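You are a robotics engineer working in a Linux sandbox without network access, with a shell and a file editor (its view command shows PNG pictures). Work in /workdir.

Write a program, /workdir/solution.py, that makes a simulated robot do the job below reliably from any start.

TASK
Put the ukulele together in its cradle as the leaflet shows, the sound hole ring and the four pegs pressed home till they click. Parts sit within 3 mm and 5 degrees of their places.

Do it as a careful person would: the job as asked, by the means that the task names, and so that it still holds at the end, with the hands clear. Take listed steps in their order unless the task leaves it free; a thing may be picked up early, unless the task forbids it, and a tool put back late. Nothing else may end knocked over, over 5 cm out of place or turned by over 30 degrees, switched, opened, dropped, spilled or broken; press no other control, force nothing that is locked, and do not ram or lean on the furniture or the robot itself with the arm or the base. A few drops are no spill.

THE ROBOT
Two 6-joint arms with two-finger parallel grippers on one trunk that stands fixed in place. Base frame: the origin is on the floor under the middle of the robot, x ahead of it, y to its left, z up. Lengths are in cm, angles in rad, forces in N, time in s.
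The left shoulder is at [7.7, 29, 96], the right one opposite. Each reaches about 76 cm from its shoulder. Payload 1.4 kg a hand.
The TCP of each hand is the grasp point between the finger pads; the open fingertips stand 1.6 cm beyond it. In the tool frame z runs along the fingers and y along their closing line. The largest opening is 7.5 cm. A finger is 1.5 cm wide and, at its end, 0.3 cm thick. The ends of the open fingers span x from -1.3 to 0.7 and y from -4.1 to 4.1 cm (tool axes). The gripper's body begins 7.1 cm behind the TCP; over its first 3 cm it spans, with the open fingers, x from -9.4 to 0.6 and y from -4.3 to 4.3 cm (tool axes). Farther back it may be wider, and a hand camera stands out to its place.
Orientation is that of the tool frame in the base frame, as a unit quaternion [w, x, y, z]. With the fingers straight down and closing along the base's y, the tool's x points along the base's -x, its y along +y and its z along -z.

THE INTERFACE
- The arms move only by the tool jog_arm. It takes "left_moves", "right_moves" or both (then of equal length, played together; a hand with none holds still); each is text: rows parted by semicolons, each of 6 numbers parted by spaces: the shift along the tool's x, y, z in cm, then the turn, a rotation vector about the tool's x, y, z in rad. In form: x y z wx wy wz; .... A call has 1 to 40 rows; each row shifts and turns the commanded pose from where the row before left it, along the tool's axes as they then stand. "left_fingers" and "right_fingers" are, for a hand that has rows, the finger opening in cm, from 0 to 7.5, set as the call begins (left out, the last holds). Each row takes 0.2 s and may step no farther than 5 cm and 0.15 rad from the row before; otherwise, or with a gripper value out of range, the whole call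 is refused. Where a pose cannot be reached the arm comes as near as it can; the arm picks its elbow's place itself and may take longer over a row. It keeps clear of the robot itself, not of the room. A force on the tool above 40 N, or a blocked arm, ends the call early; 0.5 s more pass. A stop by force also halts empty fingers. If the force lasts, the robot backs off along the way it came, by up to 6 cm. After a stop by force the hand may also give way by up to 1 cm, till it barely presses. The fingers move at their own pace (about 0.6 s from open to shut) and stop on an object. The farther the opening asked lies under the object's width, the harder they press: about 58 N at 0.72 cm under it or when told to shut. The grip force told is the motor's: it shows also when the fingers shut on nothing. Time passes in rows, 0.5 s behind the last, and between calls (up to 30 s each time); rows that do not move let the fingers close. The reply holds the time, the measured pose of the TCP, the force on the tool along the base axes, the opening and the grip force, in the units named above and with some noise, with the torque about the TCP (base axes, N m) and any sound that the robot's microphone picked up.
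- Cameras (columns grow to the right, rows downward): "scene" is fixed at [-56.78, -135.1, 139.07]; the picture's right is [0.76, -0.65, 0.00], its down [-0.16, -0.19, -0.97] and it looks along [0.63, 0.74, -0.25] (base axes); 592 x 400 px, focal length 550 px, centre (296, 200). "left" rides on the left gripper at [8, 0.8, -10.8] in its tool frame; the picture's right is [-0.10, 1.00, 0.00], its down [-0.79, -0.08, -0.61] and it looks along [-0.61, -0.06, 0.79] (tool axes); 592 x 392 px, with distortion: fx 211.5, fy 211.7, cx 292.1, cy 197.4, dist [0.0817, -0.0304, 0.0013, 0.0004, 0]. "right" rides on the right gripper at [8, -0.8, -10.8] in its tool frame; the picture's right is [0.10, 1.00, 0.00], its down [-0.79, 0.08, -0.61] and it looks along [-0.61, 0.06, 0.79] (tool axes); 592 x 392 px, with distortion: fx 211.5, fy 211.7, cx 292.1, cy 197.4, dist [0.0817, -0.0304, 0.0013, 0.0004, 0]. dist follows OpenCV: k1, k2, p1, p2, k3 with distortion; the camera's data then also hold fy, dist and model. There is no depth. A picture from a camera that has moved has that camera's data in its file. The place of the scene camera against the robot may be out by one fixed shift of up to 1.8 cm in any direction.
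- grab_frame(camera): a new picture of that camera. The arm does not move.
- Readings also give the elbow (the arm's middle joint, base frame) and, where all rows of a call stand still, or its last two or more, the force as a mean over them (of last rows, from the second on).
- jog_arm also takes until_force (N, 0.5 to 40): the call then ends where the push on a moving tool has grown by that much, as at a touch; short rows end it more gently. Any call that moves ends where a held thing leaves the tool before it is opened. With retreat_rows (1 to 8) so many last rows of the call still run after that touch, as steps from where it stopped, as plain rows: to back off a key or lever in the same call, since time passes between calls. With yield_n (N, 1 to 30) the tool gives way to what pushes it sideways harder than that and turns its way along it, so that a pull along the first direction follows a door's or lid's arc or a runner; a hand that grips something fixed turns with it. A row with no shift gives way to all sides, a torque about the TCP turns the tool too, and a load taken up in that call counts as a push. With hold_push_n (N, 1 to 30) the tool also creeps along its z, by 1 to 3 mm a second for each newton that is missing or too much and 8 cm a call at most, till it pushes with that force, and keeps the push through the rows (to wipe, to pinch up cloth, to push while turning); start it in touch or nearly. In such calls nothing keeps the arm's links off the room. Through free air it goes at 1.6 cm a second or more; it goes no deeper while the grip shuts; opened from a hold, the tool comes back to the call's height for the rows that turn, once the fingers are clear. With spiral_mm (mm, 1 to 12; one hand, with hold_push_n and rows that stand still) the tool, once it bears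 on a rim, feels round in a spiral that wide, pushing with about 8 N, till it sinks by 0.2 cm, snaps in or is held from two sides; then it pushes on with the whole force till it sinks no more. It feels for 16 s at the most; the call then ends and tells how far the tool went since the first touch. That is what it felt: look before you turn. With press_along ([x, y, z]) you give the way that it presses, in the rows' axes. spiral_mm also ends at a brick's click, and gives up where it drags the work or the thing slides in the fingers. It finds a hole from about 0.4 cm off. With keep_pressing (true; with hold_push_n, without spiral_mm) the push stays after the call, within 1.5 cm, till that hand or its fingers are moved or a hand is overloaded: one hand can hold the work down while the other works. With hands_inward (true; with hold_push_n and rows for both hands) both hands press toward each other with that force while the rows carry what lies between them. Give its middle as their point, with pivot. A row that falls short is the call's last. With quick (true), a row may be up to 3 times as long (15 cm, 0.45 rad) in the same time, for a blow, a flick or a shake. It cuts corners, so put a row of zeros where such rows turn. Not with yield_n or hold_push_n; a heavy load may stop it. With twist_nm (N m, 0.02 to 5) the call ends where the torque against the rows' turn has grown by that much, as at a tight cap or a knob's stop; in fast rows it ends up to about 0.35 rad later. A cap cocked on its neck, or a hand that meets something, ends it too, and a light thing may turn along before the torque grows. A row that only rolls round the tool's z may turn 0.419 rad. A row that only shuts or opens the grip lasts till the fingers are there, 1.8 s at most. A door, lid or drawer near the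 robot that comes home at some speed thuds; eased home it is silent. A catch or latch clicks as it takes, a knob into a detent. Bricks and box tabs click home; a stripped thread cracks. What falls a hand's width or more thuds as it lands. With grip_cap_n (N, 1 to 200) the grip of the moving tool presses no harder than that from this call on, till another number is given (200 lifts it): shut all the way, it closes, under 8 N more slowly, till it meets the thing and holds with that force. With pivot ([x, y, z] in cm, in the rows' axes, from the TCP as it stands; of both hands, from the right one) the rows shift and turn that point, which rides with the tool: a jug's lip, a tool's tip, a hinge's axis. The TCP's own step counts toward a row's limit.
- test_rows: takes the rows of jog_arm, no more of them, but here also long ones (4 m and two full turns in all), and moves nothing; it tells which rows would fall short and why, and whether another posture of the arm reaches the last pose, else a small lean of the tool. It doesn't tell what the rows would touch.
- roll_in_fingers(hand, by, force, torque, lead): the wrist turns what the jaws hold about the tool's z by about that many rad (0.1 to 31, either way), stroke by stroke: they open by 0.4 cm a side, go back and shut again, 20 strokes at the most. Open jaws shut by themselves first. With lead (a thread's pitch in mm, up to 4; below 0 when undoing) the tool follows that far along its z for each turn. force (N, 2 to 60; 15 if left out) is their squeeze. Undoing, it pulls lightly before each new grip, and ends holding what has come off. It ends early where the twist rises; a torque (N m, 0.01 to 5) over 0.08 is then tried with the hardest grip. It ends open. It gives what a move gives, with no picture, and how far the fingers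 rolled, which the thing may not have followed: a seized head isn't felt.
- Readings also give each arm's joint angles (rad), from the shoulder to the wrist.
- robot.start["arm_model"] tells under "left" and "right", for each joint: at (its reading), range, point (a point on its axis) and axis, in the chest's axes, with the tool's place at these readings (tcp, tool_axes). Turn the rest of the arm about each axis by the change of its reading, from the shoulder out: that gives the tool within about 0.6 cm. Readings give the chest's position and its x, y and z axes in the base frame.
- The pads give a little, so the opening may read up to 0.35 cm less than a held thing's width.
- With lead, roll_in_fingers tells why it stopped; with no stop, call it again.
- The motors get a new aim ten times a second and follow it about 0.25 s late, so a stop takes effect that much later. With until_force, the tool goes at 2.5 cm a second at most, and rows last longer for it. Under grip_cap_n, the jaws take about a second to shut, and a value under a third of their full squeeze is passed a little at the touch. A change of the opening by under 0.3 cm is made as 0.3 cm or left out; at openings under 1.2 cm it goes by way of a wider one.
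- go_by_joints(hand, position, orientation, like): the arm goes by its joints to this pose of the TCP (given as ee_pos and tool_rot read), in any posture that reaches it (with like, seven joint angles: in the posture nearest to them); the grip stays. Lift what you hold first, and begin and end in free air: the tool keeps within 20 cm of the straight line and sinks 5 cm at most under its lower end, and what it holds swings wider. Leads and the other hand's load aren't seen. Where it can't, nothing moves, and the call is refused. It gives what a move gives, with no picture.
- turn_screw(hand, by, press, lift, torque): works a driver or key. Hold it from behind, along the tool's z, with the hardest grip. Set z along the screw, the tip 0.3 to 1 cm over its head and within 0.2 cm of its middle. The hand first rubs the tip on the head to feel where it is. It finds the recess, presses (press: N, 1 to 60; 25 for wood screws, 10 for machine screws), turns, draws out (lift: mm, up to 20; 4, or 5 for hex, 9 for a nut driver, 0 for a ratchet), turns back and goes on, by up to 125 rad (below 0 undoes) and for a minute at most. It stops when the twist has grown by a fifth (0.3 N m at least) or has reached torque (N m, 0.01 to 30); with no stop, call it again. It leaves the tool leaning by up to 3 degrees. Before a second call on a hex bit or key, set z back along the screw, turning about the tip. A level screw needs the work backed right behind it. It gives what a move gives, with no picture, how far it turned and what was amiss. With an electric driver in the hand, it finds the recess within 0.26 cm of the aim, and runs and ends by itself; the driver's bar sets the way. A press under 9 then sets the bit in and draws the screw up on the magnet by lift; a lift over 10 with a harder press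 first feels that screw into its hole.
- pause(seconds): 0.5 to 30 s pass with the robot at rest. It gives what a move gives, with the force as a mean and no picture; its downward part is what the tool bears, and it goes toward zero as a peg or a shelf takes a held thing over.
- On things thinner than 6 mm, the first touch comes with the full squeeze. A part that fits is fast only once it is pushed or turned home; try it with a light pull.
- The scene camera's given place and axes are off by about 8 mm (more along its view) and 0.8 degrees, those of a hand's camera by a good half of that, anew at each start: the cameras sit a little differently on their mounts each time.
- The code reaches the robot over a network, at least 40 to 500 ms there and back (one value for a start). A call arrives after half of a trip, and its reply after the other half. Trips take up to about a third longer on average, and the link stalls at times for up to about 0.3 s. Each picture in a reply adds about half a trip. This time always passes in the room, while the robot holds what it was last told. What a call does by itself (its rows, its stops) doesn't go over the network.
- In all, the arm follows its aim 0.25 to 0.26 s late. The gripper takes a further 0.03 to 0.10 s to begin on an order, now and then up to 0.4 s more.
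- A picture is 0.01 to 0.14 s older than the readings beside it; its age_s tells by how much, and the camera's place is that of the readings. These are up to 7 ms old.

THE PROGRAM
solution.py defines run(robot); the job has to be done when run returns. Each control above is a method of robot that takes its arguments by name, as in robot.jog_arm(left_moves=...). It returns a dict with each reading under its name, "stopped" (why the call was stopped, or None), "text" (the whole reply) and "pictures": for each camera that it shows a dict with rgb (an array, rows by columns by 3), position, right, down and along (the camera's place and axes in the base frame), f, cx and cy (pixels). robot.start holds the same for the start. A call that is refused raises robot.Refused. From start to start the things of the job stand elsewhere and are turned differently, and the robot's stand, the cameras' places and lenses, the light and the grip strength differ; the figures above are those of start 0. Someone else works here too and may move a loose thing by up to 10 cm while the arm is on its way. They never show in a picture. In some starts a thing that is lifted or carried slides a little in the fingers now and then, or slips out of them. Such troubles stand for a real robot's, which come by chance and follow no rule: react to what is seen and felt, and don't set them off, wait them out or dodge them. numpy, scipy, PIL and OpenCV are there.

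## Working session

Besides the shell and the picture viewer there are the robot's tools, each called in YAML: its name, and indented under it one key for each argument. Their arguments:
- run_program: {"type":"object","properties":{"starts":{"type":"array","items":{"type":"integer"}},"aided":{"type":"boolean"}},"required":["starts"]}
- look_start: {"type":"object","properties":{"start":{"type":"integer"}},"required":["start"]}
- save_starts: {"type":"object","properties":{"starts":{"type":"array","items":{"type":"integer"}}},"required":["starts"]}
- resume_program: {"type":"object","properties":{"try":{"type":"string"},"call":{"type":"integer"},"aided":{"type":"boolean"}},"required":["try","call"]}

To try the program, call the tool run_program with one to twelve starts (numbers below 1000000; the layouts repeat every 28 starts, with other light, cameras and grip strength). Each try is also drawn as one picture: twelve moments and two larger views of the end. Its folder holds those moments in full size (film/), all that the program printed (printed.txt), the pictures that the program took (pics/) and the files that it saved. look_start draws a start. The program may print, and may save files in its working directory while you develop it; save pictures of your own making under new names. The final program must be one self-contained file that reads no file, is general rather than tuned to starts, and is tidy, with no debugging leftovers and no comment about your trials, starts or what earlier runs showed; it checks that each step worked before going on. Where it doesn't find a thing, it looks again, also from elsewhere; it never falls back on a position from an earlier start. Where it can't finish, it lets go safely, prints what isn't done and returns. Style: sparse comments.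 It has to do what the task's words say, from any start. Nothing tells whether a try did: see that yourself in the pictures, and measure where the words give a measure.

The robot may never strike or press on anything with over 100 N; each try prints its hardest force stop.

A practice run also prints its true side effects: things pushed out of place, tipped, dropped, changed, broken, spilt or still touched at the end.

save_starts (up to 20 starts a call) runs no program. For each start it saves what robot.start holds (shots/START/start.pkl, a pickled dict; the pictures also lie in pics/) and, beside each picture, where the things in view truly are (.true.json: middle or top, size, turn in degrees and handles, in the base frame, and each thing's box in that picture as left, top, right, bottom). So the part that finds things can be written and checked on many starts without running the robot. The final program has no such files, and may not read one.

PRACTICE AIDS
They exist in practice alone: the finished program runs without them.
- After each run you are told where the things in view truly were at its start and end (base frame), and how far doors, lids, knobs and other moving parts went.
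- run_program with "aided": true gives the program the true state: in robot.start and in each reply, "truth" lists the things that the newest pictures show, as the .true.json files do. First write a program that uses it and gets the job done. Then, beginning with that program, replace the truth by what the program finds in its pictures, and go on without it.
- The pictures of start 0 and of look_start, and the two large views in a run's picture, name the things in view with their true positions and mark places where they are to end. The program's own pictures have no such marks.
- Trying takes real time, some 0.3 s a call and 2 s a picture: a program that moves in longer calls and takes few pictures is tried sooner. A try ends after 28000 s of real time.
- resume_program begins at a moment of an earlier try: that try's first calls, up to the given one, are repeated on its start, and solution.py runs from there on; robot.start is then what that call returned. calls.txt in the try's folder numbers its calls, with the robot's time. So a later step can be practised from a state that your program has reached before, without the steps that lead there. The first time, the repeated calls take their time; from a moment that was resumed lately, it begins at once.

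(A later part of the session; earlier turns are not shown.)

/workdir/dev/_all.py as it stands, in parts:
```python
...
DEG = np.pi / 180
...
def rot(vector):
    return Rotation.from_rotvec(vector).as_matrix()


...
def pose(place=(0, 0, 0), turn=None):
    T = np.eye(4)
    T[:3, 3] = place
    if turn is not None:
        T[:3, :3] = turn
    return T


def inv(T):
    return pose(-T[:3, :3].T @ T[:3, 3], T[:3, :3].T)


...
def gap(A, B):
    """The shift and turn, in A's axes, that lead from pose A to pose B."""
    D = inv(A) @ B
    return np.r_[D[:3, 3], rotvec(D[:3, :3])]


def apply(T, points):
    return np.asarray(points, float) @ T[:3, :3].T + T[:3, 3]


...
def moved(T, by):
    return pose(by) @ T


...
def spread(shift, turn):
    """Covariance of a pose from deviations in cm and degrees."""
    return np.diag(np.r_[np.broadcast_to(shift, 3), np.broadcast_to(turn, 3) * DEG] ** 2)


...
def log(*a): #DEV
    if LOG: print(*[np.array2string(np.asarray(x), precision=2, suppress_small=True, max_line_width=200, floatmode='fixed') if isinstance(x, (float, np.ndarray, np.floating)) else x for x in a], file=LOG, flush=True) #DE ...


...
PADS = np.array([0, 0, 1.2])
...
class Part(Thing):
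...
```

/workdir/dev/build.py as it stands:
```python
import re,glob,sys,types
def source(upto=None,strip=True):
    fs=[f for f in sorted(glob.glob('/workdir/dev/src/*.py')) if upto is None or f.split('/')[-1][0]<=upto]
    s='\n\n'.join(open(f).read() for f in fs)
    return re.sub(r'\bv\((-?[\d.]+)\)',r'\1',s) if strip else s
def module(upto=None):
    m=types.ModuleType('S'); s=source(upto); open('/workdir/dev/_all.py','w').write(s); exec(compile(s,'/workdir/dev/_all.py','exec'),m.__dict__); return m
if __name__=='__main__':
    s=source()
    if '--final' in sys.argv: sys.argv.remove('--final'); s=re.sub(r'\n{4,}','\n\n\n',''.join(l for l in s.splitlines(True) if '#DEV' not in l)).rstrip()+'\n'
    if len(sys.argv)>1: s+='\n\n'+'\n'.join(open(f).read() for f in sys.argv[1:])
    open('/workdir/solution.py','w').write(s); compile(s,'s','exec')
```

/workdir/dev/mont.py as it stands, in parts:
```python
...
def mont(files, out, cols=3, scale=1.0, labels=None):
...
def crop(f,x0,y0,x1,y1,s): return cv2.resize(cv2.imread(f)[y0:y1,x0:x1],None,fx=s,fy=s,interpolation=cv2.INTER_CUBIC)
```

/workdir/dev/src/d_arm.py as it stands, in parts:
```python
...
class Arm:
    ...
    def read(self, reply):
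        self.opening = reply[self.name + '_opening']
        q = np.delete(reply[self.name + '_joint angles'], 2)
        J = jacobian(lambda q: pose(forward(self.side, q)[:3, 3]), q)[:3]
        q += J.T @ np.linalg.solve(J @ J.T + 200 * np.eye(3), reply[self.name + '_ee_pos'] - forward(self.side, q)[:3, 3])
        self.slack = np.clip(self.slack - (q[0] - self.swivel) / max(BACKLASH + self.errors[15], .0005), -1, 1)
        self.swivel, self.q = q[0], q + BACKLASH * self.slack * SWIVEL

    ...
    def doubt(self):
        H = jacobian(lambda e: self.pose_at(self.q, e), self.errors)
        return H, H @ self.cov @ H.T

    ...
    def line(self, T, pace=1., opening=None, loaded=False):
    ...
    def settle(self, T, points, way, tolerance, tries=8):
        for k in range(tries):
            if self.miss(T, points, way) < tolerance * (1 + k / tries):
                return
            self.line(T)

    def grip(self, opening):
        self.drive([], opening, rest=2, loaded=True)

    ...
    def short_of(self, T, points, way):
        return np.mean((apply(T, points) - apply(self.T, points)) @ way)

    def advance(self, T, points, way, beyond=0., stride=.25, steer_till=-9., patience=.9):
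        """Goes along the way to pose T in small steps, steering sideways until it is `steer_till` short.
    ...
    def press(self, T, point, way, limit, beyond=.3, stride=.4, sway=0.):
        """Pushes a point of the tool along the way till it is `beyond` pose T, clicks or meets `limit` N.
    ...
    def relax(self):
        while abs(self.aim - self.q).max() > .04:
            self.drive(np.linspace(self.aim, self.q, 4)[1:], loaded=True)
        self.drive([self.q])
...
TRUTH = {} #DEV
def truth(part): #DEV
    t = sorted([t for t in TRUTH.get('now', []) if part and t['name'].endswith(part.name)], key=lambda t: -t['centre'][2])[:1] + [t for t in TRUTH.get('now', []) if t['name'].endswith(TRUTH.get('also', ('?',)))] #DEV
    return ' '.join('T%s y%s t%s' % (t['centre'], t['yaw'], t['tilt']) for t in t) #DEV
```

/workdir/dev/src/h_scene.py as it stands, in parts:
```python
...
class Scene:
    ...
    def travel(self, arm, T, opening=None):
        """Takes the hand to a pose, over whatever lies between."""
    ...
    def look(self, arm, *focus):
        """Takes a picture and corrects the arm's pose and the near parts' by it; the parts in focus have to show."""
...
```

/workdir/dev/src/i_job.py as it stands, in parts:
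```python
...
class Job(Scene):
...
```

View /workdir/runs/028_start1/pics/122_right.png

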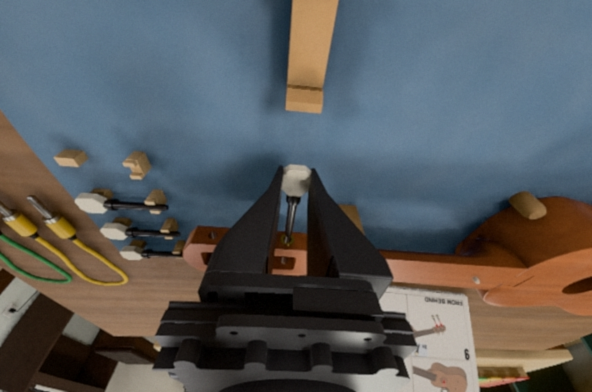

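```bash
cd /workdir/dev; cat > x1.py <<'EOF'
TRUTH['also']=('neck','body')
n=job.parts[0]; n.T=job.seats[0].T@pose(turn=rot(YAW0*DEG*Z)); n.cov=n.doubt(.1,.5)
def expect(self, watched, old=Part.expect):
    if self.riding and self.name=='peg':
        A = np.block([[self.T[:3, :3].T, self.T[:3, :3].T @ np.cross(np.eye(3), PADS - self.T[:3, 3])], [np.zeros((3, 3)), self.T[:3, :3].T]])
        self.cov = A @ spread((.05, .03, .03), (.4, .5, .4)) @ A.T
    else: old(self, watched)
Part.expect=expect
def insert(self, arm, seat, turn):
    part, neck = arm.held, seat.carrier
    goal = lambda: seat.T @ turn @ inv(part.T)
    probes = lambda: apply(part.T, seat.probes)
    left = lambda: arm.short_of(goal(), probes(), seat.way)
    sign=np.sign(seat.way[0])
    def aim(depth, pitch=.5):
        yaw=gap(self.seats[0].T, neck.T)[5]
        tip=seat.T[:3,3]-(seat.entry-depth)*seat.way
        R=rot((sign*1.*DEG-yaw)*Z)@rot(-sign*pitch*DEG*Y)@(seat.T@turn)[:3,:3]
        return pose(tip,R)@inv(part.T)
    self.travel(arm, aim(-1.5)); self.look(arm, part, neck)
    for attempt in range(4):
        arm.line(aim(-.45)); arm.settle(aim(-.45), probes(), seat.way, .1, 4); self.look(arm, part, neck)
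        arm.settle(aim(-.35), probes(), seat.way, .04)
        log('GO', gap(seat.T@turn, arm.T@part.T)*(1,1,1,57,57,57), gap(self.seats[0].T, neck.T)[5]/DEG, truth(part))
        arm.heard=''
        way=(aim(0,0)@part.T)[:3,0]
        T=moved(aim(0), 6.*way)
        arm.advance(T, probes(), way, 0, .35, patience=1.2)
        self.look(arm, part, neck)
        log('STALL', left(), gap(seat.T@turn, arm.T@part.T)*(1,1,1,57,57,57), gap(self.seats[0].T, neck.T)[5]/DEG, truth(part))
        if left()<seat.entry-.5: break
        arm.relax(); arm.line(moved(arm.T, -(seat.entry + .45 - left()) * seat.way), .5)
    for k in range(3):
        if left()<1 : break
        arm.relax(); w=arm.opening
        arm.grip(w+.8); log('OPEN', truth(part)); self.look(arm, part, neck); arm.grip(0); log('SHUT', truth(part))
        tip=apply(arm.T,probes())[0]
        T=pose(tip,rot(sign*1.2*DEG*Y))@pose(-tip)@arm.T
        arm.advance(moved(T,(left()+1)*way), probes(), way, 0, .35, patience=1.5)
        self.look(arm, part, neck)
        log('STALL', left(), gap(seat.T@turn, arm.T@part.T)*(1,1,1,57,57,57), gap(self.seats[0].T, neck.T)[5]/DEG, truth(part))
    arm.relax()
    seat.clicked=arm.press(arm.T, probes()[0], way, 12, 3, .7)
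Job.insert=insert
EOF
cat > cfg.txt <<'EOF'
{1:dict(only=[6],ck='/workdir/runs/024_start1/ck1.pkl',code="globals()['YAW0']=-1\n"+open('/workdir/dev/x1.py').read()),
12:dict(only=[8],ck='/workdir/runs/024_start12/ck1.pkl',code="globals()['YAW0']=0\n"+open('/workdir/dev/x1.py').read())}
EOF
python build.py run_a.py
```

```text
(no output)
```

resume_program:
  try: "024_start1"
  call: 76
  aided: true

```text
start 1: the program ran to its end; ended at 227 s after 78 calls; force stops 0; side effects: none; picture: runs/029_start1/film.png
truly, at the start (base frame, cm): ukulele neck middle [41.5, -19.2, 77.2], turned -90.0 degrees; ukulele fretboard middle [40.0, 25.0, 76.0], turned -90.0 degrees; ebony string nut middle [54.5, 33.5, 76.2], turned -90.0 degrees; ukulele bridge middle [37.1, 1.3, 75.4], turned 152.0 degrees; bridge saddle middle [62.0, 29.3, 75.4], turned 18.0 degrees; sound hole ring middle [56.0, 39.3, 75.4], turned -36.0 degrees; friction peg middle [51.3, -35.0, 76.5], turned 0.0 degrees; friction peg middle [55.5, -35.0, 76.5], turned 0.0 degrees; friction peg middle [59.7, -35.0, 76.5], turned 0.0 degrees; friction peg middle [63.9, -35.0, 76.5], turned 0.0 degrees; blue patch plug middle [60.5, 43.2, 74.7], turned -90.0 degrees; blue patch plug middle [60.5, 47.4, 74.7], turned -90.0 degrees; red patch plug middle [60.5, 51.6, 74.7], turned -90.0 degrees
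truly, at the end (base frame, cm): ukulele neck middle [58.6, -13.2, 78.7], turned -89.0 degrees; ukulele fretboard middle [40.0, 25.0, 76.0], turned -90.0 degrees; ukulele bridge middle [37.1, 1.3, 75.4], turned 152.0 degrees; bridge saddle middle [62.0, 29.3, 75.4], turned 18.0 degrees; sound hole ring middle [55.7, 39.0, 75.5], turned -40.0 degrees; friction peg middle [54.1, -20.2, 79.2], turned -84.0 degrees; friction peg middle [55.4, -35.0, 76.5], turned 0.0 degrees; friction peg middle [59.6, -35.0, 76.5], turned 0.0 degrees; friction peg middle [63.8, -35.0, 76.5], turned 0.0 degrees; ukulele work board middle [51.5, -1.0, 76.9], turned -90.0 degrees; yellow patch plug middle [60.5, -45.2, 74.7], turned -90.0 degrees; ukulele kit leaflet middle [83.3, -9.4, 87.3], turned -95.0 degrees; yellow patch plug middle [60.5, -49.4, 74.7], turned -90.0 degrees; yellow pedal lead middle [71.4, -47.3, 74.3]; ukulele body middle [58.1, 12.9, 78.0], turned -89.0 degrees; green patch plug middle [60.5, -57.8, 74.7], turned -90.0 degrees
ution.py", line 1665, in run
    job.fit_part(part,seat); save(k+1)
    ~~~~~~~~~~~~^^^^^^^^^^^
  File "solution.py", line 1618, in fit_part
    self.insert(arm, *route.target)
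    ~~~~~~~~~~~^^^^^^^^^^^^^^^^^^^^
  File "<string>", line 41, in insert
  File "solution.py", line 1361, in look
    raise Trouble('the %s is not where it was' % part.name)
<run_path>.Trouble: the peg is not where it was
```

```bash
cd /workdir; sed 's/  */ /g; s/\[ /[/g' runs/029_start1/log.txt | sed -n '/^gripped/,$p' | grep -v snap | cut -c1-190
```

```text
gripped peg 1.90 1.79 [-0.02 -0.08 0.12 0.23 -0.04 -0.31]
look right 0.81 585 [0.02 0.05 0.08 -0.06 0.15 -0.01] neck 1.00 16 peg 0.82 58 peg 0.89 71 peg 0.94 78 peg 0.90 81
 held [0.00 0.03 -0.02 0.03 0.14 0.20] [-6.51 -47.77 4.29] [-0.38 -0.43] T[51.5, -35.0, 79.2] y1.0 t89 T[57.6, -13.3, 78.7] y-91.0 t0
travel right (np.int64(4), 0, 0) [-10.82 -32.91 5.82]
look right 0.83 666 [0.26 -0.26 -0.03 0.04 0.73 -0.60] body 0.88 117 neck 0.82 94 peg 0.92 58 peg 0.87 63 peg 0.84 56
 held [-0.01 0.02 0.01 0.01 -0.07 0.15] [-8.31 -33.06 4.75] [-0.39 -0.21] T[49.7, -20.1, 79.6] y-90.0 t90 T[57.6, -13.3, 78.7] y-91.0 t0 T[57.9, 12.9, 78.0] y-90.0 t0
look right 0.84 737 [-0.03 -0.00 -0.04 0.03 0.01 -0.10] body 0.87 105 neck 0.83 118 peg 0.88 57 peg 0.90 68 peg 0.86 62 peg 0.94 45
 held [-0.02 0.01 0.02 -0.00 -0.18 0.10] [-6.85 -32.93 4.57] [0.38 0.05] T[51.2, -20.0, 79.4] y-90.0 t90 T[57.6, -13.3, 78.7] y-91.0 t0 T[57.9, 12.9, 78.0] y-90.0 t0
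GO [-4.81 -0.04 0.02 -0.07 -0.51 -0.16] 0.97 T[51.3, -20.1, 79.5] y-91.0 t90 T[57.6, -13.3, 78.7] y-91.0 t0 T[57.9, 12.9, 78.0] y-90.0 t0
 adv 6.43 0 [-0.00 -0.04 0.02] [0.10 -0.01 0.18] T[51.3, -20.1, 79.5] y-91.0 t90 T[57.6, -13.3, 78.7] y-91.0 t0 T[57.9, 12.9, 78.0] y-90.0 t0
 adv 5.90 0.35 [0.00 0.08 0.06] [0.08 -0.01 -0.41] T[51.9, -20.0, 79.5] y-90.0 t90 T[57.6, -13.3, 78.7] y-91.0 t0 T[57.9, 12.9, 78.0] y-90.0 t0
 adv 5.36 0.35 [0.00 0.10 0.11] [-0.28 -0.40 0.05] T[52.4, -20.0, 79.5] y-91.0 t91 T[57.6, -13.3, 78.7] y-91.0 t0 T[57.9, 12.9, 78.0] y-90.0 t0
 adv 5.18 0.35 [0.00 0.01 0.07] [-0.04 -0.03 -0.20] T[52.6, -20.1, 79.5] y-90.0 t90 T[57.6, -13.3, 78.7] y-91.0 t0 T[57.9, 12.9, 78.0] y-90.0 t0
 adv 4.81 0.35 [-0.00 -0.02 0.02] [0.07 -0.07 -0.00] T[53.0, -20.1, 79.5] y-91.0 t90 T[57.7, -13.3, 78.6] y-91.0 t0 T[57.9, 12.9, 78.0] y-90.0 t0
 adv 4.53 0.35 [0.00 0.01 0.04] [-0.12 0.02 -0.05] T[53.2, -20.1, 79.5] y-91.0 t90 T[57.8, -13.3, 78.6] y-90.0 t0 T[57.9, 12.9, 78.0] y-91.0 t0
 adv 4.29 0.35 [-0.00 -0.02 0.01] [-0.02 0.45 -0.08] T[53.5, -20.1, 79.5] y-91.0 t90 T[57.9, -13.3, 78.6] y-90.0 t0 T[57.9, 12.9, 78.0] y-91.0 t0
 adv 4.12 0.35 [-0.00 -0.03 -0.04] [0.06 0.67 0.07] T[53.7, -20.1, 79.5] y-91.0 t90 T[58.0, -13.3, 78.6] y-89.0 t0 T[57.9, 12.9, 78.0] y-91.0 t0
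 adv 3.96 0.35 [0.00 0.01 0.02] [0.04 0.65 -0.15] T[53.8, -20.1, 79.5] y-91.0 t90 T[58.1, -13.2, 78.7] y-89.0 t0 T[57.9, 12.9, 78.0] y-90.0 t0
 adv 3.45 0.35 [0.00 -0.00 0.04] [0.13 -0.29 0.01] T[54.3, -20.0, 79.5] y-91.0 t91 T[58.5, -13.2, 78.7] y-88.0 t0 T[58.0, 13.0, 78.0] y-90.0 t0
 adv 3.46 0.35 [0.00 0.02 0.02] [0.02 0.53 -0.21] T[54.3, -20.1, 79.5] y-90.0 t90 T[58.5, -13.2, 78.7] y-88.0 t0 T[58.0, 13.0, 78.0] y-90.0 t0
 adv 3.42 0.70 [0.00 0.00 0.04] [0.09 0.77 -0.02] T[54.3, -20.0, 79.6] y-91.0 t90 T[58.5, -13.2, 78.7] y-88.0 t0 T[58.0, 13.0, 78.0] y-90.0 t0
 adv 3.41 1.05 [-0.00 -0.01 0.01] [0.17 1.13 -0.13] T[54.3, -20.1, 79.6] y-91.0 t89 T[58.5, -13.2, 78.7] y-88.0 t0 T[58.0, 12.9, 78.0] y-90.0 t0
 adv 3.35 1.40 [-0.00 -0.03 -0.23] [0.20 0.71 -0.01] T[54.3, -20.1, 79.3] y-91.0 t91 T[58.6, -13.2, 78.6] y-88.0 t2 T[57.9, 13.0, 78.2] y-89.0 t1
look right 0.77 839 [0.07 0.01 -0.10 -0.01 0.34 0.02] body 0.79 74 neck 0.69 199 peg 0.96 49 peg 0.96 83 peg 0.87 67 peg 0.85 54
 held [0.00 -0.01 0.03 -0.00 -0.17 -0.06] [-3.75 -33.02 4.49] [-0.45 -0.02] T[54.3, -20.1, 79.3] y-91.0 t91 T[58.6, -13.2, 78.6] y-88.0 t2 T[57.9, 13.0, 78.2] y-89.0 t1
 refit neck 0.69 1.11 0.65
STALL 2.87 [-2.87 -0.08 -0.16 -0.30 0.26 -2.68] 3.30 T[54.3, -20.1, 79.3] y-91.0 t91 T[58.6, -13.2, 78.6] y-88.0 t2 T[57.9, 13.0, 78.2] y-89.0 t1
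OPEN T[54.2, -20.1, 79.3] y-90.0 t95 T[58.6, -13.2, 78.7] y-88.0 t0 T[58.0, 13.0, 78.0] y-89.0 t0
look right 0.79 811 [-0.08 -0.06 0.04 0.08 -0.28 0.05] body 0.84 63 neck 0.69 191 peg 0.38 62 peg 0.92 83 peg 0.88 69 peg 0.94 53
 held [-0.01 -0.09 -0.01 -0.00 0.04 -0.42] [-3.62 -33.04 4.83] [-0.68 0.08] T[54.2, -20.1, 79.3] y-90.0 t95 T[58.6, -13.2, 78.7] y-88.0 t0 T[58.0, 13.0, 78.0] y-89.0 t0
 refit neck 0.69 1.13 0.64
 refit peg 0.91 0.95 0.96
SHUT T[54.2, -20.0, 79.3] y-91.0 t95 T[58.6, -13.2, 78.7] y-88.0 t0 T[58.0, 13.0, 78.0] y-89.0 t0
 adv 4.25 0 [-0.00 0.00 0.00] [0.00 -1.20 -0.00] T[54.2, -20.0, 79.3] y-91.0 t95 T[58.6, -13.2, 78.7] y-88.0 t0 T[58.0, 13.0, 78.0] y-89.0 t0
 adv 4.20 0.35 [0.00 0.09 -0.04] [0.09 0.43 -0.14] T[54.2, -20.0, 79.4] y-91.0 t93 T[58.6, -13.2, 78.7] y-88.0 t0 T[58.0, 13.0, 78.0] y-89.0 t0
 adv 4.17 0.70 [0.00 0.05 -0.05] [0.12 0.84 -0.24] T[54.3, -20.0, 79.4] y-91.0 t93 T[58.6, -13.2, 78.7] y-88.0 t0 T[58.0, 13.0, 78.0] y-89.0 t0
 adv 4.14 1.05 [0.00 0.03 -0.04] [0.12 0.80 -0.16] T[54.3, -20.0, 79.4] y-91.0 t93 T[58.6, -13.2, 78.7] y-88.0 t0 T[58.0, 13.0, 78.0] y-89.0 t0
 adv 4.10 1.40 [-0.00 -0.01 -0.05] [0.02 0.87 -0.07] T[54.3, -20.0, 79.4] y-91.0 t93 T[58.6, -13.2, 78.7] y-88.0 t1 T[58.0, 13.0, 78.0] y-89.0 t0
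 adv 4.09 0.35 [-0.00 -0.03 -0.04] [0.03 0.88 -0.05] T[54.3, -20.0, 79.4] y-91.0 t93 T[58.6, -13.2, 78.7] y-88.0 t1 T[58.0, 13.0, 78.0] y-89.0 t0
 adv 4.10 0.70 [-0.00 -0.07 -0.06] [0.16 0.96 -0.05] T[54.3, -20.0, 79.4] y-91.0 t92 T[58.6, -13.2, 78.7] y-88.0 t1 T[58.0, 13.0, 78.0] y-89.0 t0
 adv 4.05 1.05 [-0.00 -0.06 -0.06] [0.15 0.92 -0.05] T[54.3, -20.0, 79.4] y-91.0 t93 T[58.6, -13.2, 78.7] y-88.0 t1 T[58.0, 13.0, 78.0] y-89.0 t0
 adv 4.06 1.40 [-0.00 -0.06 -0.07] [0.15 0.93 -0.05] T[54.3, -20.0, 79.4] y-91.0 t93 T[58.6, -13.2, 78.7] y-88.0 t1 T[58.0, 13.0, 78.0] y-89.0 t0
 adv 4.04 1.75 [-0.00 -0.06 -0.08] [0.15 0.89 -0.05] T[54.3, -20.0, 79.4] y-91.0 t93 T[58.6, -13.2, 78.7] y-88.0 t1 T[58.0, 13.0, 78.0] y-89.0 t0
look right 0.79 808 [0.11 0.08 -0.03 -0.18 0.22 -0.02] body 0.88 51 neck 0.67 200 peg 0.94 58 peg 0.91 83 peg 0.90 70 peg 0.95 55
 held [0.00 0.01 0.01 0.00 -0.01 -0.08] [-3.95 -33.01 4.74] [2.30 -0.02] T[54.3, -20.0, 79.4] y-91.0 t93 T[58.6, -13.2, 78.7] y-88.0 t1 T[58.0, 13.0, 78.0] y-89.0 t0
 refit neck 0.67 1.10 0.66
STALL 3.20 [-3.20 -0.04 0.26 -0.29 -2.60 -2.59] 3.00 T[54.3, -20.0, 79.4] y-91.0 t93 T[58.6, -13.2, 78.7] y-88.0 t1 T[58.0, 13.0, 78.0] y-89.0 t0
OPEN T[54.2, -20.0, 79.3] y-91.0 t95 T[58.6, -13.2, 78.7] y-88.0 t0 T[58.0, 13.0, 78.0] y-89.0 t0
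look right 0.77 789 [-0.09 -0.04 0.05 0.21 -0.22 0.01] body 0.85 54 neck 0.67 198 peg 0.84 69 peg 0.86 80 peg 0.87 68 peg 0.90 52
 held [-0.22 -0.13 -0.08 -0.05 0.10 -0.43] [-4.08 -33.00 4.81] [1.94 0.17] T[54.2, -20.0, 79.3] y-91.0 t95 T[58.6, -13.2, 78.7] y-88.0 t0 T[58.0, 13.0, 78.0] y-89.0 t0
 refit neck 0.67 1.12 0.66
SHUT T[54.3, -20.2, 79.2] y-86.0 t96 T[58.6, -13.2, 78.6] y-88.0 t1 T[58.0, 13.0, 78.0] y-89.0 t0
 adv 4.24 0 [-0.00 0.00 0.00] [0.01 -1.20 -0.01] T[54.3, -20.2, 79.2] y-86.0 t96 T[58.6, -13.2, 78.6] y-88.0 t1 T[58.0, 13.0, 78.0] y-89.0 t0
 adv 3.79 0.35 [0.00 0.10 0.16] [0.12 -0.65 -0.19] T[54.2, -20.2, 79.3] y-86.0 t96 T[58.6, -13.2, 78.7] y-89.0 t1 T[58.0, 13.0, 78.0] y-89.0 t0
 adv 3.49 0.35 [-0.00 -0.04 -0.00] [0.16 0.04 -0.04] T[54.2, -20.2, 79.3] y-86.0 t96 T[58.6, -13.2, 78.7] y-89.0 t1 T[58.0, 13.0, 78.0] y-89.0 t0
 adv 3.11 0.35 [0.00 0.02 0.00] [0.16 0.04 -0.03] T[54.2, -20.2, 79.3] y-86.0 t96 T[58.6, -13.2, 78.7] y-89.0 t1 T[58.0, 13.0, 78.0] y-89.0 t0
 adv 2.78 0.35 [-0.00 -0.06 0.00] [-0.23 -0.01 0.11] T[54.2, -20.2, 79.3] y-85.0 t96 T[58.6, -13.2, 78.7] y-89.0 t1 T[58.0, 13.0, 78.0] y-89.0 t0
 adv 2.45 0.35 [-0.00 -0.13 -0.01] [0.18 0.01 0.16] T[54.2, -20.2, 79.3] y-85.0 t96 T[58.6, -13.2, 78.7] y-89.0 t1 T[58.0, 13.0, 78.0] y-89.0 t0
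 adv 2.19 0.35 [-0.00 -0.03 0.03] [0.07 0.09 0.11] T[54.2, -20.2, 79.3] y-85.0 t96 T[58.6, -13.2, 78.7] y-89.0 t1 T[58.0, 13.0, 78.0] y-89.0 t0
 adv 1.72 0.35 [0.00 0.06 -0.01] [0.01 -0.24 0.10] T[54.2, -20.2, 79.3] y-85.0 t96 T[58.6, -13.2, 78.7] y-89.0 t1 T[58.0, 13.0, 78.0] y-89.0 t0
 adv 1.31 0.35 [0.00 0.15 -0.06] [-0.49 0.15 -0.32] T[54.2, -20.2, 79.3] y-84.0 t96 T[58.6, -13.2, 78.7] y-89.0 t1 T[58.0, 13.0, 78.0] y-89.0 t0
 adv 0.76 0.35 [0.00 0.02 0.17] [0.06 -0.59 0.37] T[54.2, -20.2, 79.3] y-84.0 t96 T[58.6, -13.2, 78.7] y-89.0 t1 T[58.0, 13.0, 78.0] y-89.0 t0
 adv 1.04 0.35 [-0.00 -0.27 0.05] [-0.97 0.83 1.67] T[54.2, -20.2, 79.2] y-84.0 t96 T[58.6, -13.2, 78.6] y-89.0 t1 T[58.0, 13.0, 78.0] y-89.0 t0
 adv 1.30 0.70 [-0.00 -0.46 -0.18] [-1.51 1.59 3.13] T[54.1, -20.2, 79.0] y-84.0 t97 T[58.6, -13.2, 78.5] y-89.0 t1 T[58.1, 13.0, 78.0] y-89.0 t0
 adv 1.95 1.05 [-0.00 -0.68 -1.48] [0.31 3.41 0.88] T[54.1, -20.2, 79.2] y-84.0 t96 T[58.6, -13.2, 78.6] y-89.0 t1 T[58.1, 12.9, 78.0] y-89.0 t0
 adv 2.01 1.40 [0.00 0.01 0.31] [0.38 1.71 -0.12] T[54.1, -20.2, 79.2] y-84.0 t96 T[58.6, -13.2, 78.7] y-89.0 t1 T[58.1, 12.9, 78.0] y-89.0 t0
 adv 1.66 1.75 [0.00 0.04 0.45] [0.19 0.04 -0.12] T[54.1, -20.2, 79.2] y-84.0 t96 T[58.6, -13.2, 78.7] y-89.0 t1 T[58.1, 12.9, 78.0] y-89.0 t0
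look right 0.72 948 [0.21 0.06 0.10 -0.08 0.17 0.01] body 0.82 41 neck 0.67 319 peg 0.04 37 peg 0.91 93 peg 0.91 74 peg 0.93 58
 held [0.01 0.00 -0.00 0.00 0.01 -0.00] [-1.66 -32.74 5.23] [0.64 0.36] T[54.1, -20.2, 79.2] y-84.0 t96 T[58.6, -13.2, 78.7] y-89.0 t1 T[58.1, 12.9, 78.0] y-89.0 t0
 refit neck 0.67 1.06 0.82
 refit peg 0.32 0.02 0.49
```

```bash
cd /workdir; ls; ls runs | head -40; ls *.png *.jpg dev/*.png dev/*.jpg 2>/dev/null; ls runs/00[1-4]*/ | head -60
```

```text
dev
pics
runs
shots
solution.py
start0
002_start1
004_start13
005_start13
006_start41
008_start181
009_start27
010_start27
011_start10
011_start4
011_start7
012_start13
012_start27
013_start27
014_start13
014_start16
014_start22
015_start0
015_start11
015_start14
015_start15
015_start17
015_start18
015_start19
015_start23
015_start4
015_start8
016_start13
016_start27
017_start27
018_start4
019_start4
020_start4
021_start24
022_start24
023_start1
023_start12
023_start24
023_start4
024_start1
024_start10
dev/m.jpg
dev/m.png
dev/m2.png
runs/002_start1/:
pics

runs/004_start13/:
calls.txt
film
film.png
pics
printed.txt
solution.py
```

```bash
cd /workdir; ls runs/00[2-9]*/pics runs/01[0-4]*/pics pics | head -150 | tr '\n' ' '; cat dev/mont.py; cat dev/ortho.py | head -30
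```

```text
pics:  runs/002_start1/pics: 000_left.json 000_left.png 000_right.json 000_right.png 000_scene.json 000_scene.png  runs/004_start13/pics: 000_left.json 000_left.png 000_right.json 000_right.png 000_scene.json 000_scene.png 019_left.json 019_left.png  runs/005_start13/pics: 000_left.json 000_left.png 000_right.json 000_right.png 000_scene.json 000_scene.png 005_right.json 005_right.png 007_right.json 007_right.png 008_scene.json 008_scene.png  runs/006_start41/pics: 000_left.json 000_left.png 000_right.json 000_right.png 000_scene.json 000_scene.png 019_right.json 019_right.png 021_right.json 021_right.png 024_right.json 024_right.png 026_right.json 026_right.png  runs/008_start181/pics: 000_left.json 000_left.png 000_right.json 000_right.png 000_scene.json 000_scene.png 002_left.json 002_left.png 005_left.json 005_left.png 007_left.json 007_left.png 010_left.json 010_left.png 012_left.json 012_left.png 015_left.json 015_left.png 017_left.json 017_left.png 020_left.json 020_left.png 023_left.json 023_left.png 026_left.json 026_left.png 028_left.json 028_left.png 031_left.json 031_left.png 033_left.json 033_left.png 036_left.json 036_left.png 038_left.json 038_left.png 041_left.json 041_left.png 043_left.json 043_left.png 047_left.json 047_left.png 049_left.json 049_left.png 052_left.json 052_left.png  runs/009_start27/pics: 000_left.json 000_left.png 000_right.json 000_right.png 000_scene.json 000_scene.png 003_right.json 003_right.png 006_right.json 006_right.png 008_right.json 008_right.png 011_right.json 011_right.png 013_right.json 013_right.png 015_right.json 015_right.png 018_right.json 018_right.png 020_right.json 020_right.png 023_right.json 023_right.png 025_right.json 025_right.png 028_right.json 028_right.png 031_right.json 031_right.png 033_right.json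 033_right.png 037_right.json 037_right.png 039_right.json 039_right.png 042_right.json 042_right.png  runs/010_start27/pics: 000_left.json 000_left.png 000_right.json 000_right.png 000_scene.json 000_scene.png 005_right.json 005_right.png 007_right.json 007_right.png 010_right.json import sys, cv2, numpy as np
def mont(files, out, cols=3, scale=1.0, labels=None):
    ims=[cv2.imread(f) if isinstance(f,str) else f for f in files]
    ims=[cv2.resize(i,None,fx=scale,fy=scale,interpolation=cv2.INTER_CUBIC if scale>1 else cv2.INTER_AREA) for i in ims]
    h=max(i.shape[0] for i in ims); w=max(i.shape[1] for i in ims)
    rows=(len(ims)+cols-1)//cols
    M=np.zeros((rows*h,cols*w,3),np.uint8)
    for k,i in enumerate(ims):
        r,c=divmod(k,cols); M[r*h:r*h+i.shape[0],c*w:c*w+i.shape[1]]=i
        l=labels[k] if labels else str(k)
        cv2.putText(M,l,(c*w+4,r*h+16),cv2.FONT_HERSHEY_SIMPLEX,0.5,(0,255,255),1)
    cv2.imwrite(out,M)
if __name__=='__main__':
    mont(sys.argv[4:],sys.argv[1],int(sys.argv[2]),float(sys.argv[3]),[f.split('/')[-1][:-4] for f in sys.argv[4:]])
def crop(f,x0,y0,x1,y1,s): return cv2.resize(cv2.imread(f)[y0:y1,x0:x1],None,fx=s,fy=s,interpolation=cv2.INTER_CUBIC)
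import sys; sys.path.insert(0,'/workdir/dev')
from ba import *
from mont import mont
def ortho(v,x0,x1,y0,y1,z,s,grid=1):
    X,Y=np.meshgrid(np.arange(x1,x0,-1/s),np.arange(y1,y0,-1/s),indexing='ij'); P=np.stack([X,Y,0*X+z],-1).reshape(-1,3)
    q=(P-v['t'])@v['R']; n=q[:,:2]/np.maximum(q[:,2:],.1); r2=(n**2).sum(1,keepdims=True)
    u=n*(1+D[0]*r2+D[1]*r2**2); u[:,0]+=2*D[2]*n[:,0]*n[:,1]+D[3]*(r2[:,0]+2*n[:,0]**2); u[:,1]+=D[2]*(r2[:,0]+2*n[:,1]**2)+2*D[3]*n[:,0]*n[:,1]
    u=u*[211.5,211.7]+[292.1,197.4]; u[r2[:,0]>3]=-9
    im=cv2.remap(v['rgb'],u.reshape(*X.shape,2).astype(np.float32),None,cv2.INTER_CUBIC)[:,:,::-1].copy()
    for x in np.arange(np.ceil(x0),x1,grid):
        cv2.putText(im,'%g'%x,(0,int((x1-x)*s)+4),0,0.4,(255,255,0))
        for y in np.arange(np.ceil(y0),y1,grid): cv2.circle(im,(int((y1-y)*s),int((x1-x)*s)),1,(255,255,0),-1)
    for y in np.arange(np.ceil(y0),y1,grid): cv2.putText(im,'%g'%y,(int((y1-y)*s)-8,im.shape[0]-3),0,0.4,(255,255,0))
    return im
if __name__=='__main__':
    V=pickle.load(open('dev/views.pkl','rb'))
    mont([ortho(V['b0'],-9,9,-13,13,5.6,32),ortho(V['b4'],-9,9,-13,13,5.6,32),ortho(V['p2'],-9,-1,-53,-43,1.75,70),ortho(V['r0'],-14,-6,14,22,1.1,70)],'dev/m.png',2)
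```

```bash
cd /workdir; python -c "
import sys,glob; sys.path.insert(0,'dev')
from mont import *
f=glob.glob('runs/004*/pics/019*.png')+sorted(glob.glob('runs/005*/pics/00[57]*.png'))+sorted(glob.glob('runs/006*/pics/0[12]*.png'))
mont(f,'dev/m.jpg',3,.9,[x[5:8]+x[-14:-4] for x in f])"
```

```text
(no output)
```

View /workdir/dev/m.jpg

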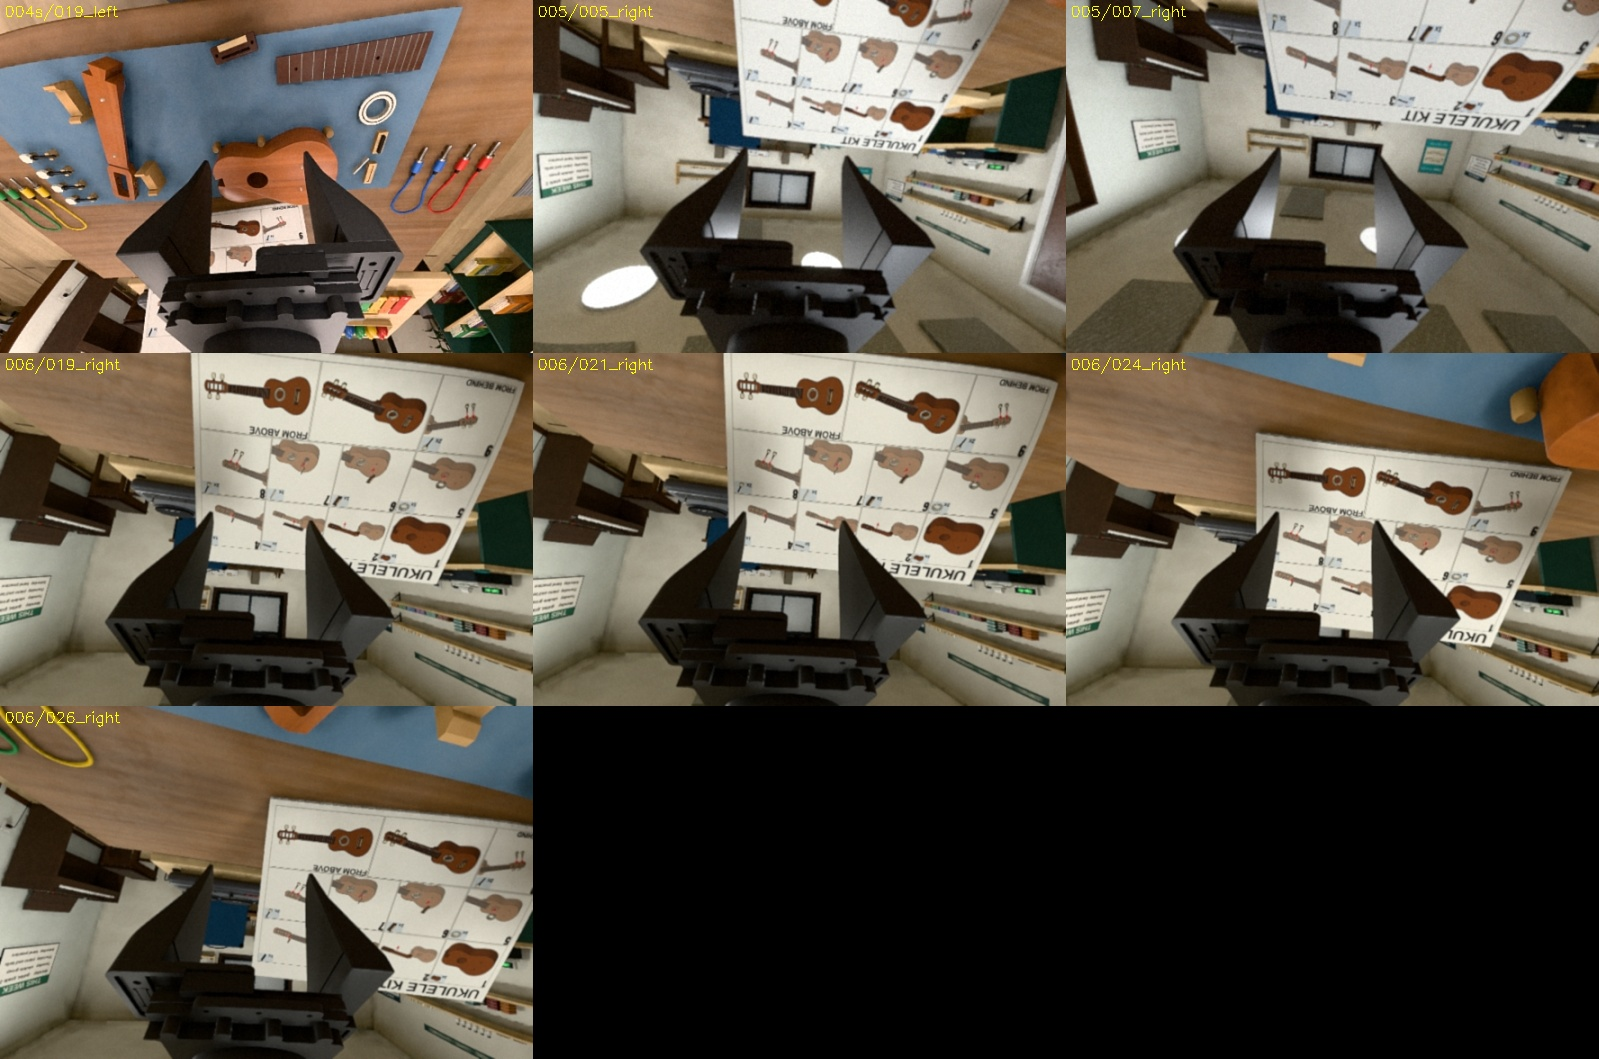

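```bash
cd /workdir; python -c "
import sys,glob; sys.path.insert(0,'dev')
from mont import *
a=crop('runs/006_start41/pics/019_right.png',220,5,330,75,8)[::-1,::-1]
b=crop('runs/006_start41/pics/021_right.png',220,5,330,75,8)[::-1,::-1]
c=crop('runs/006_start41/pics/026_right.png',295,115,405,185,8)[::-1,::-1]
d=crop('runs/006_start41/pics/019_right.png',345,10,455,80,8)[::-1,::-1]
mont([a,b,c,d],'dev/m.png',2)"
```

```text
(no output)
```

View /workdir/dev/m.png

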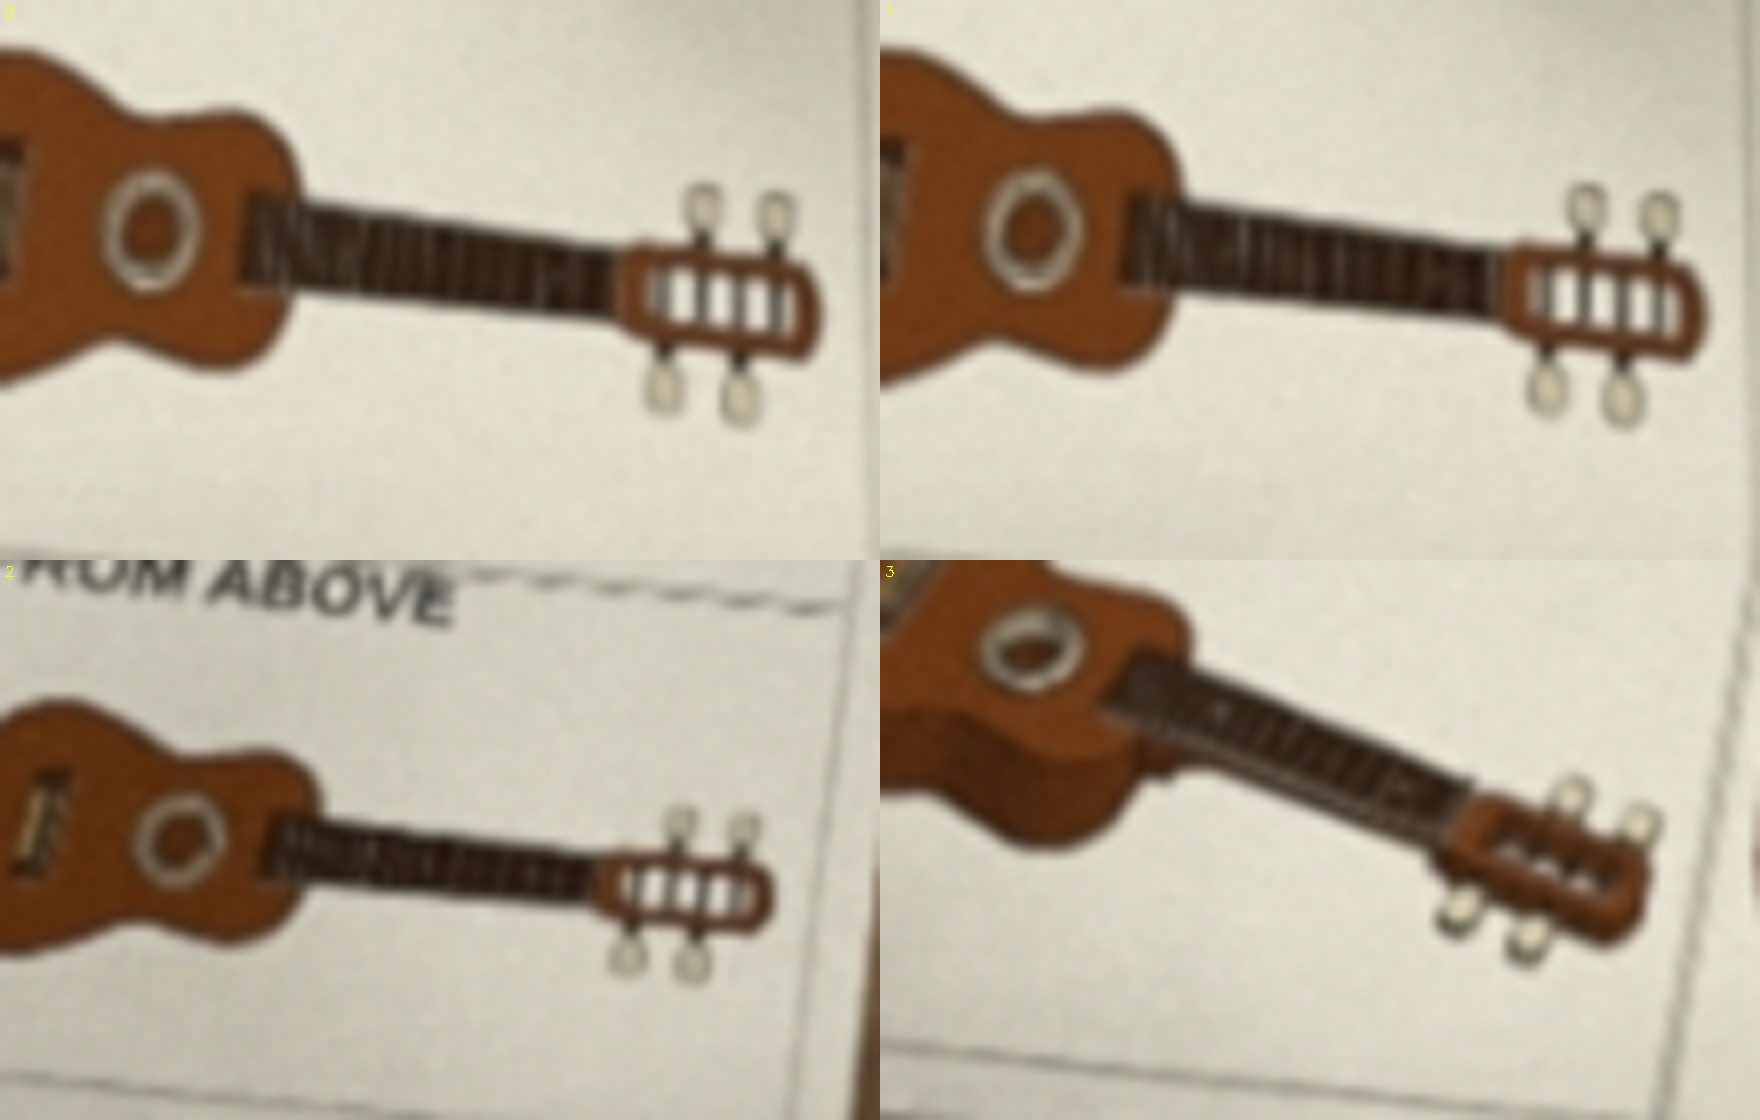

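```bash
cd /workdir; ls runs/029_start1/pics/*.png; python -c "
import sys,glob; sys.path.insert(0,'dev')
from mont import *
f=sorted(glob.glob('runs/029_start1/pics/*.png'))
mont([crop(x,220,150,370,300,4) for x in f[4:10]],'dev/m.png',3)"
```

```text
runs/029_start1/pics/093_right.png
runs/029_start1/pics/098_right.png
runs/029_start1/pics/100_right.png
runs/029_start1/pics/115_right.png
runs/029_start1/pics/117_right.png
runs/029_start1/pics/123_right.png
runs/029_start1/pics/141_right.png
runs/029_start1/pics/146_right.png
runs/029_start1/pics/158_right.png
runs/029_start1/pics/162_right.png
runs/029_start1/pics/179_right.png
```

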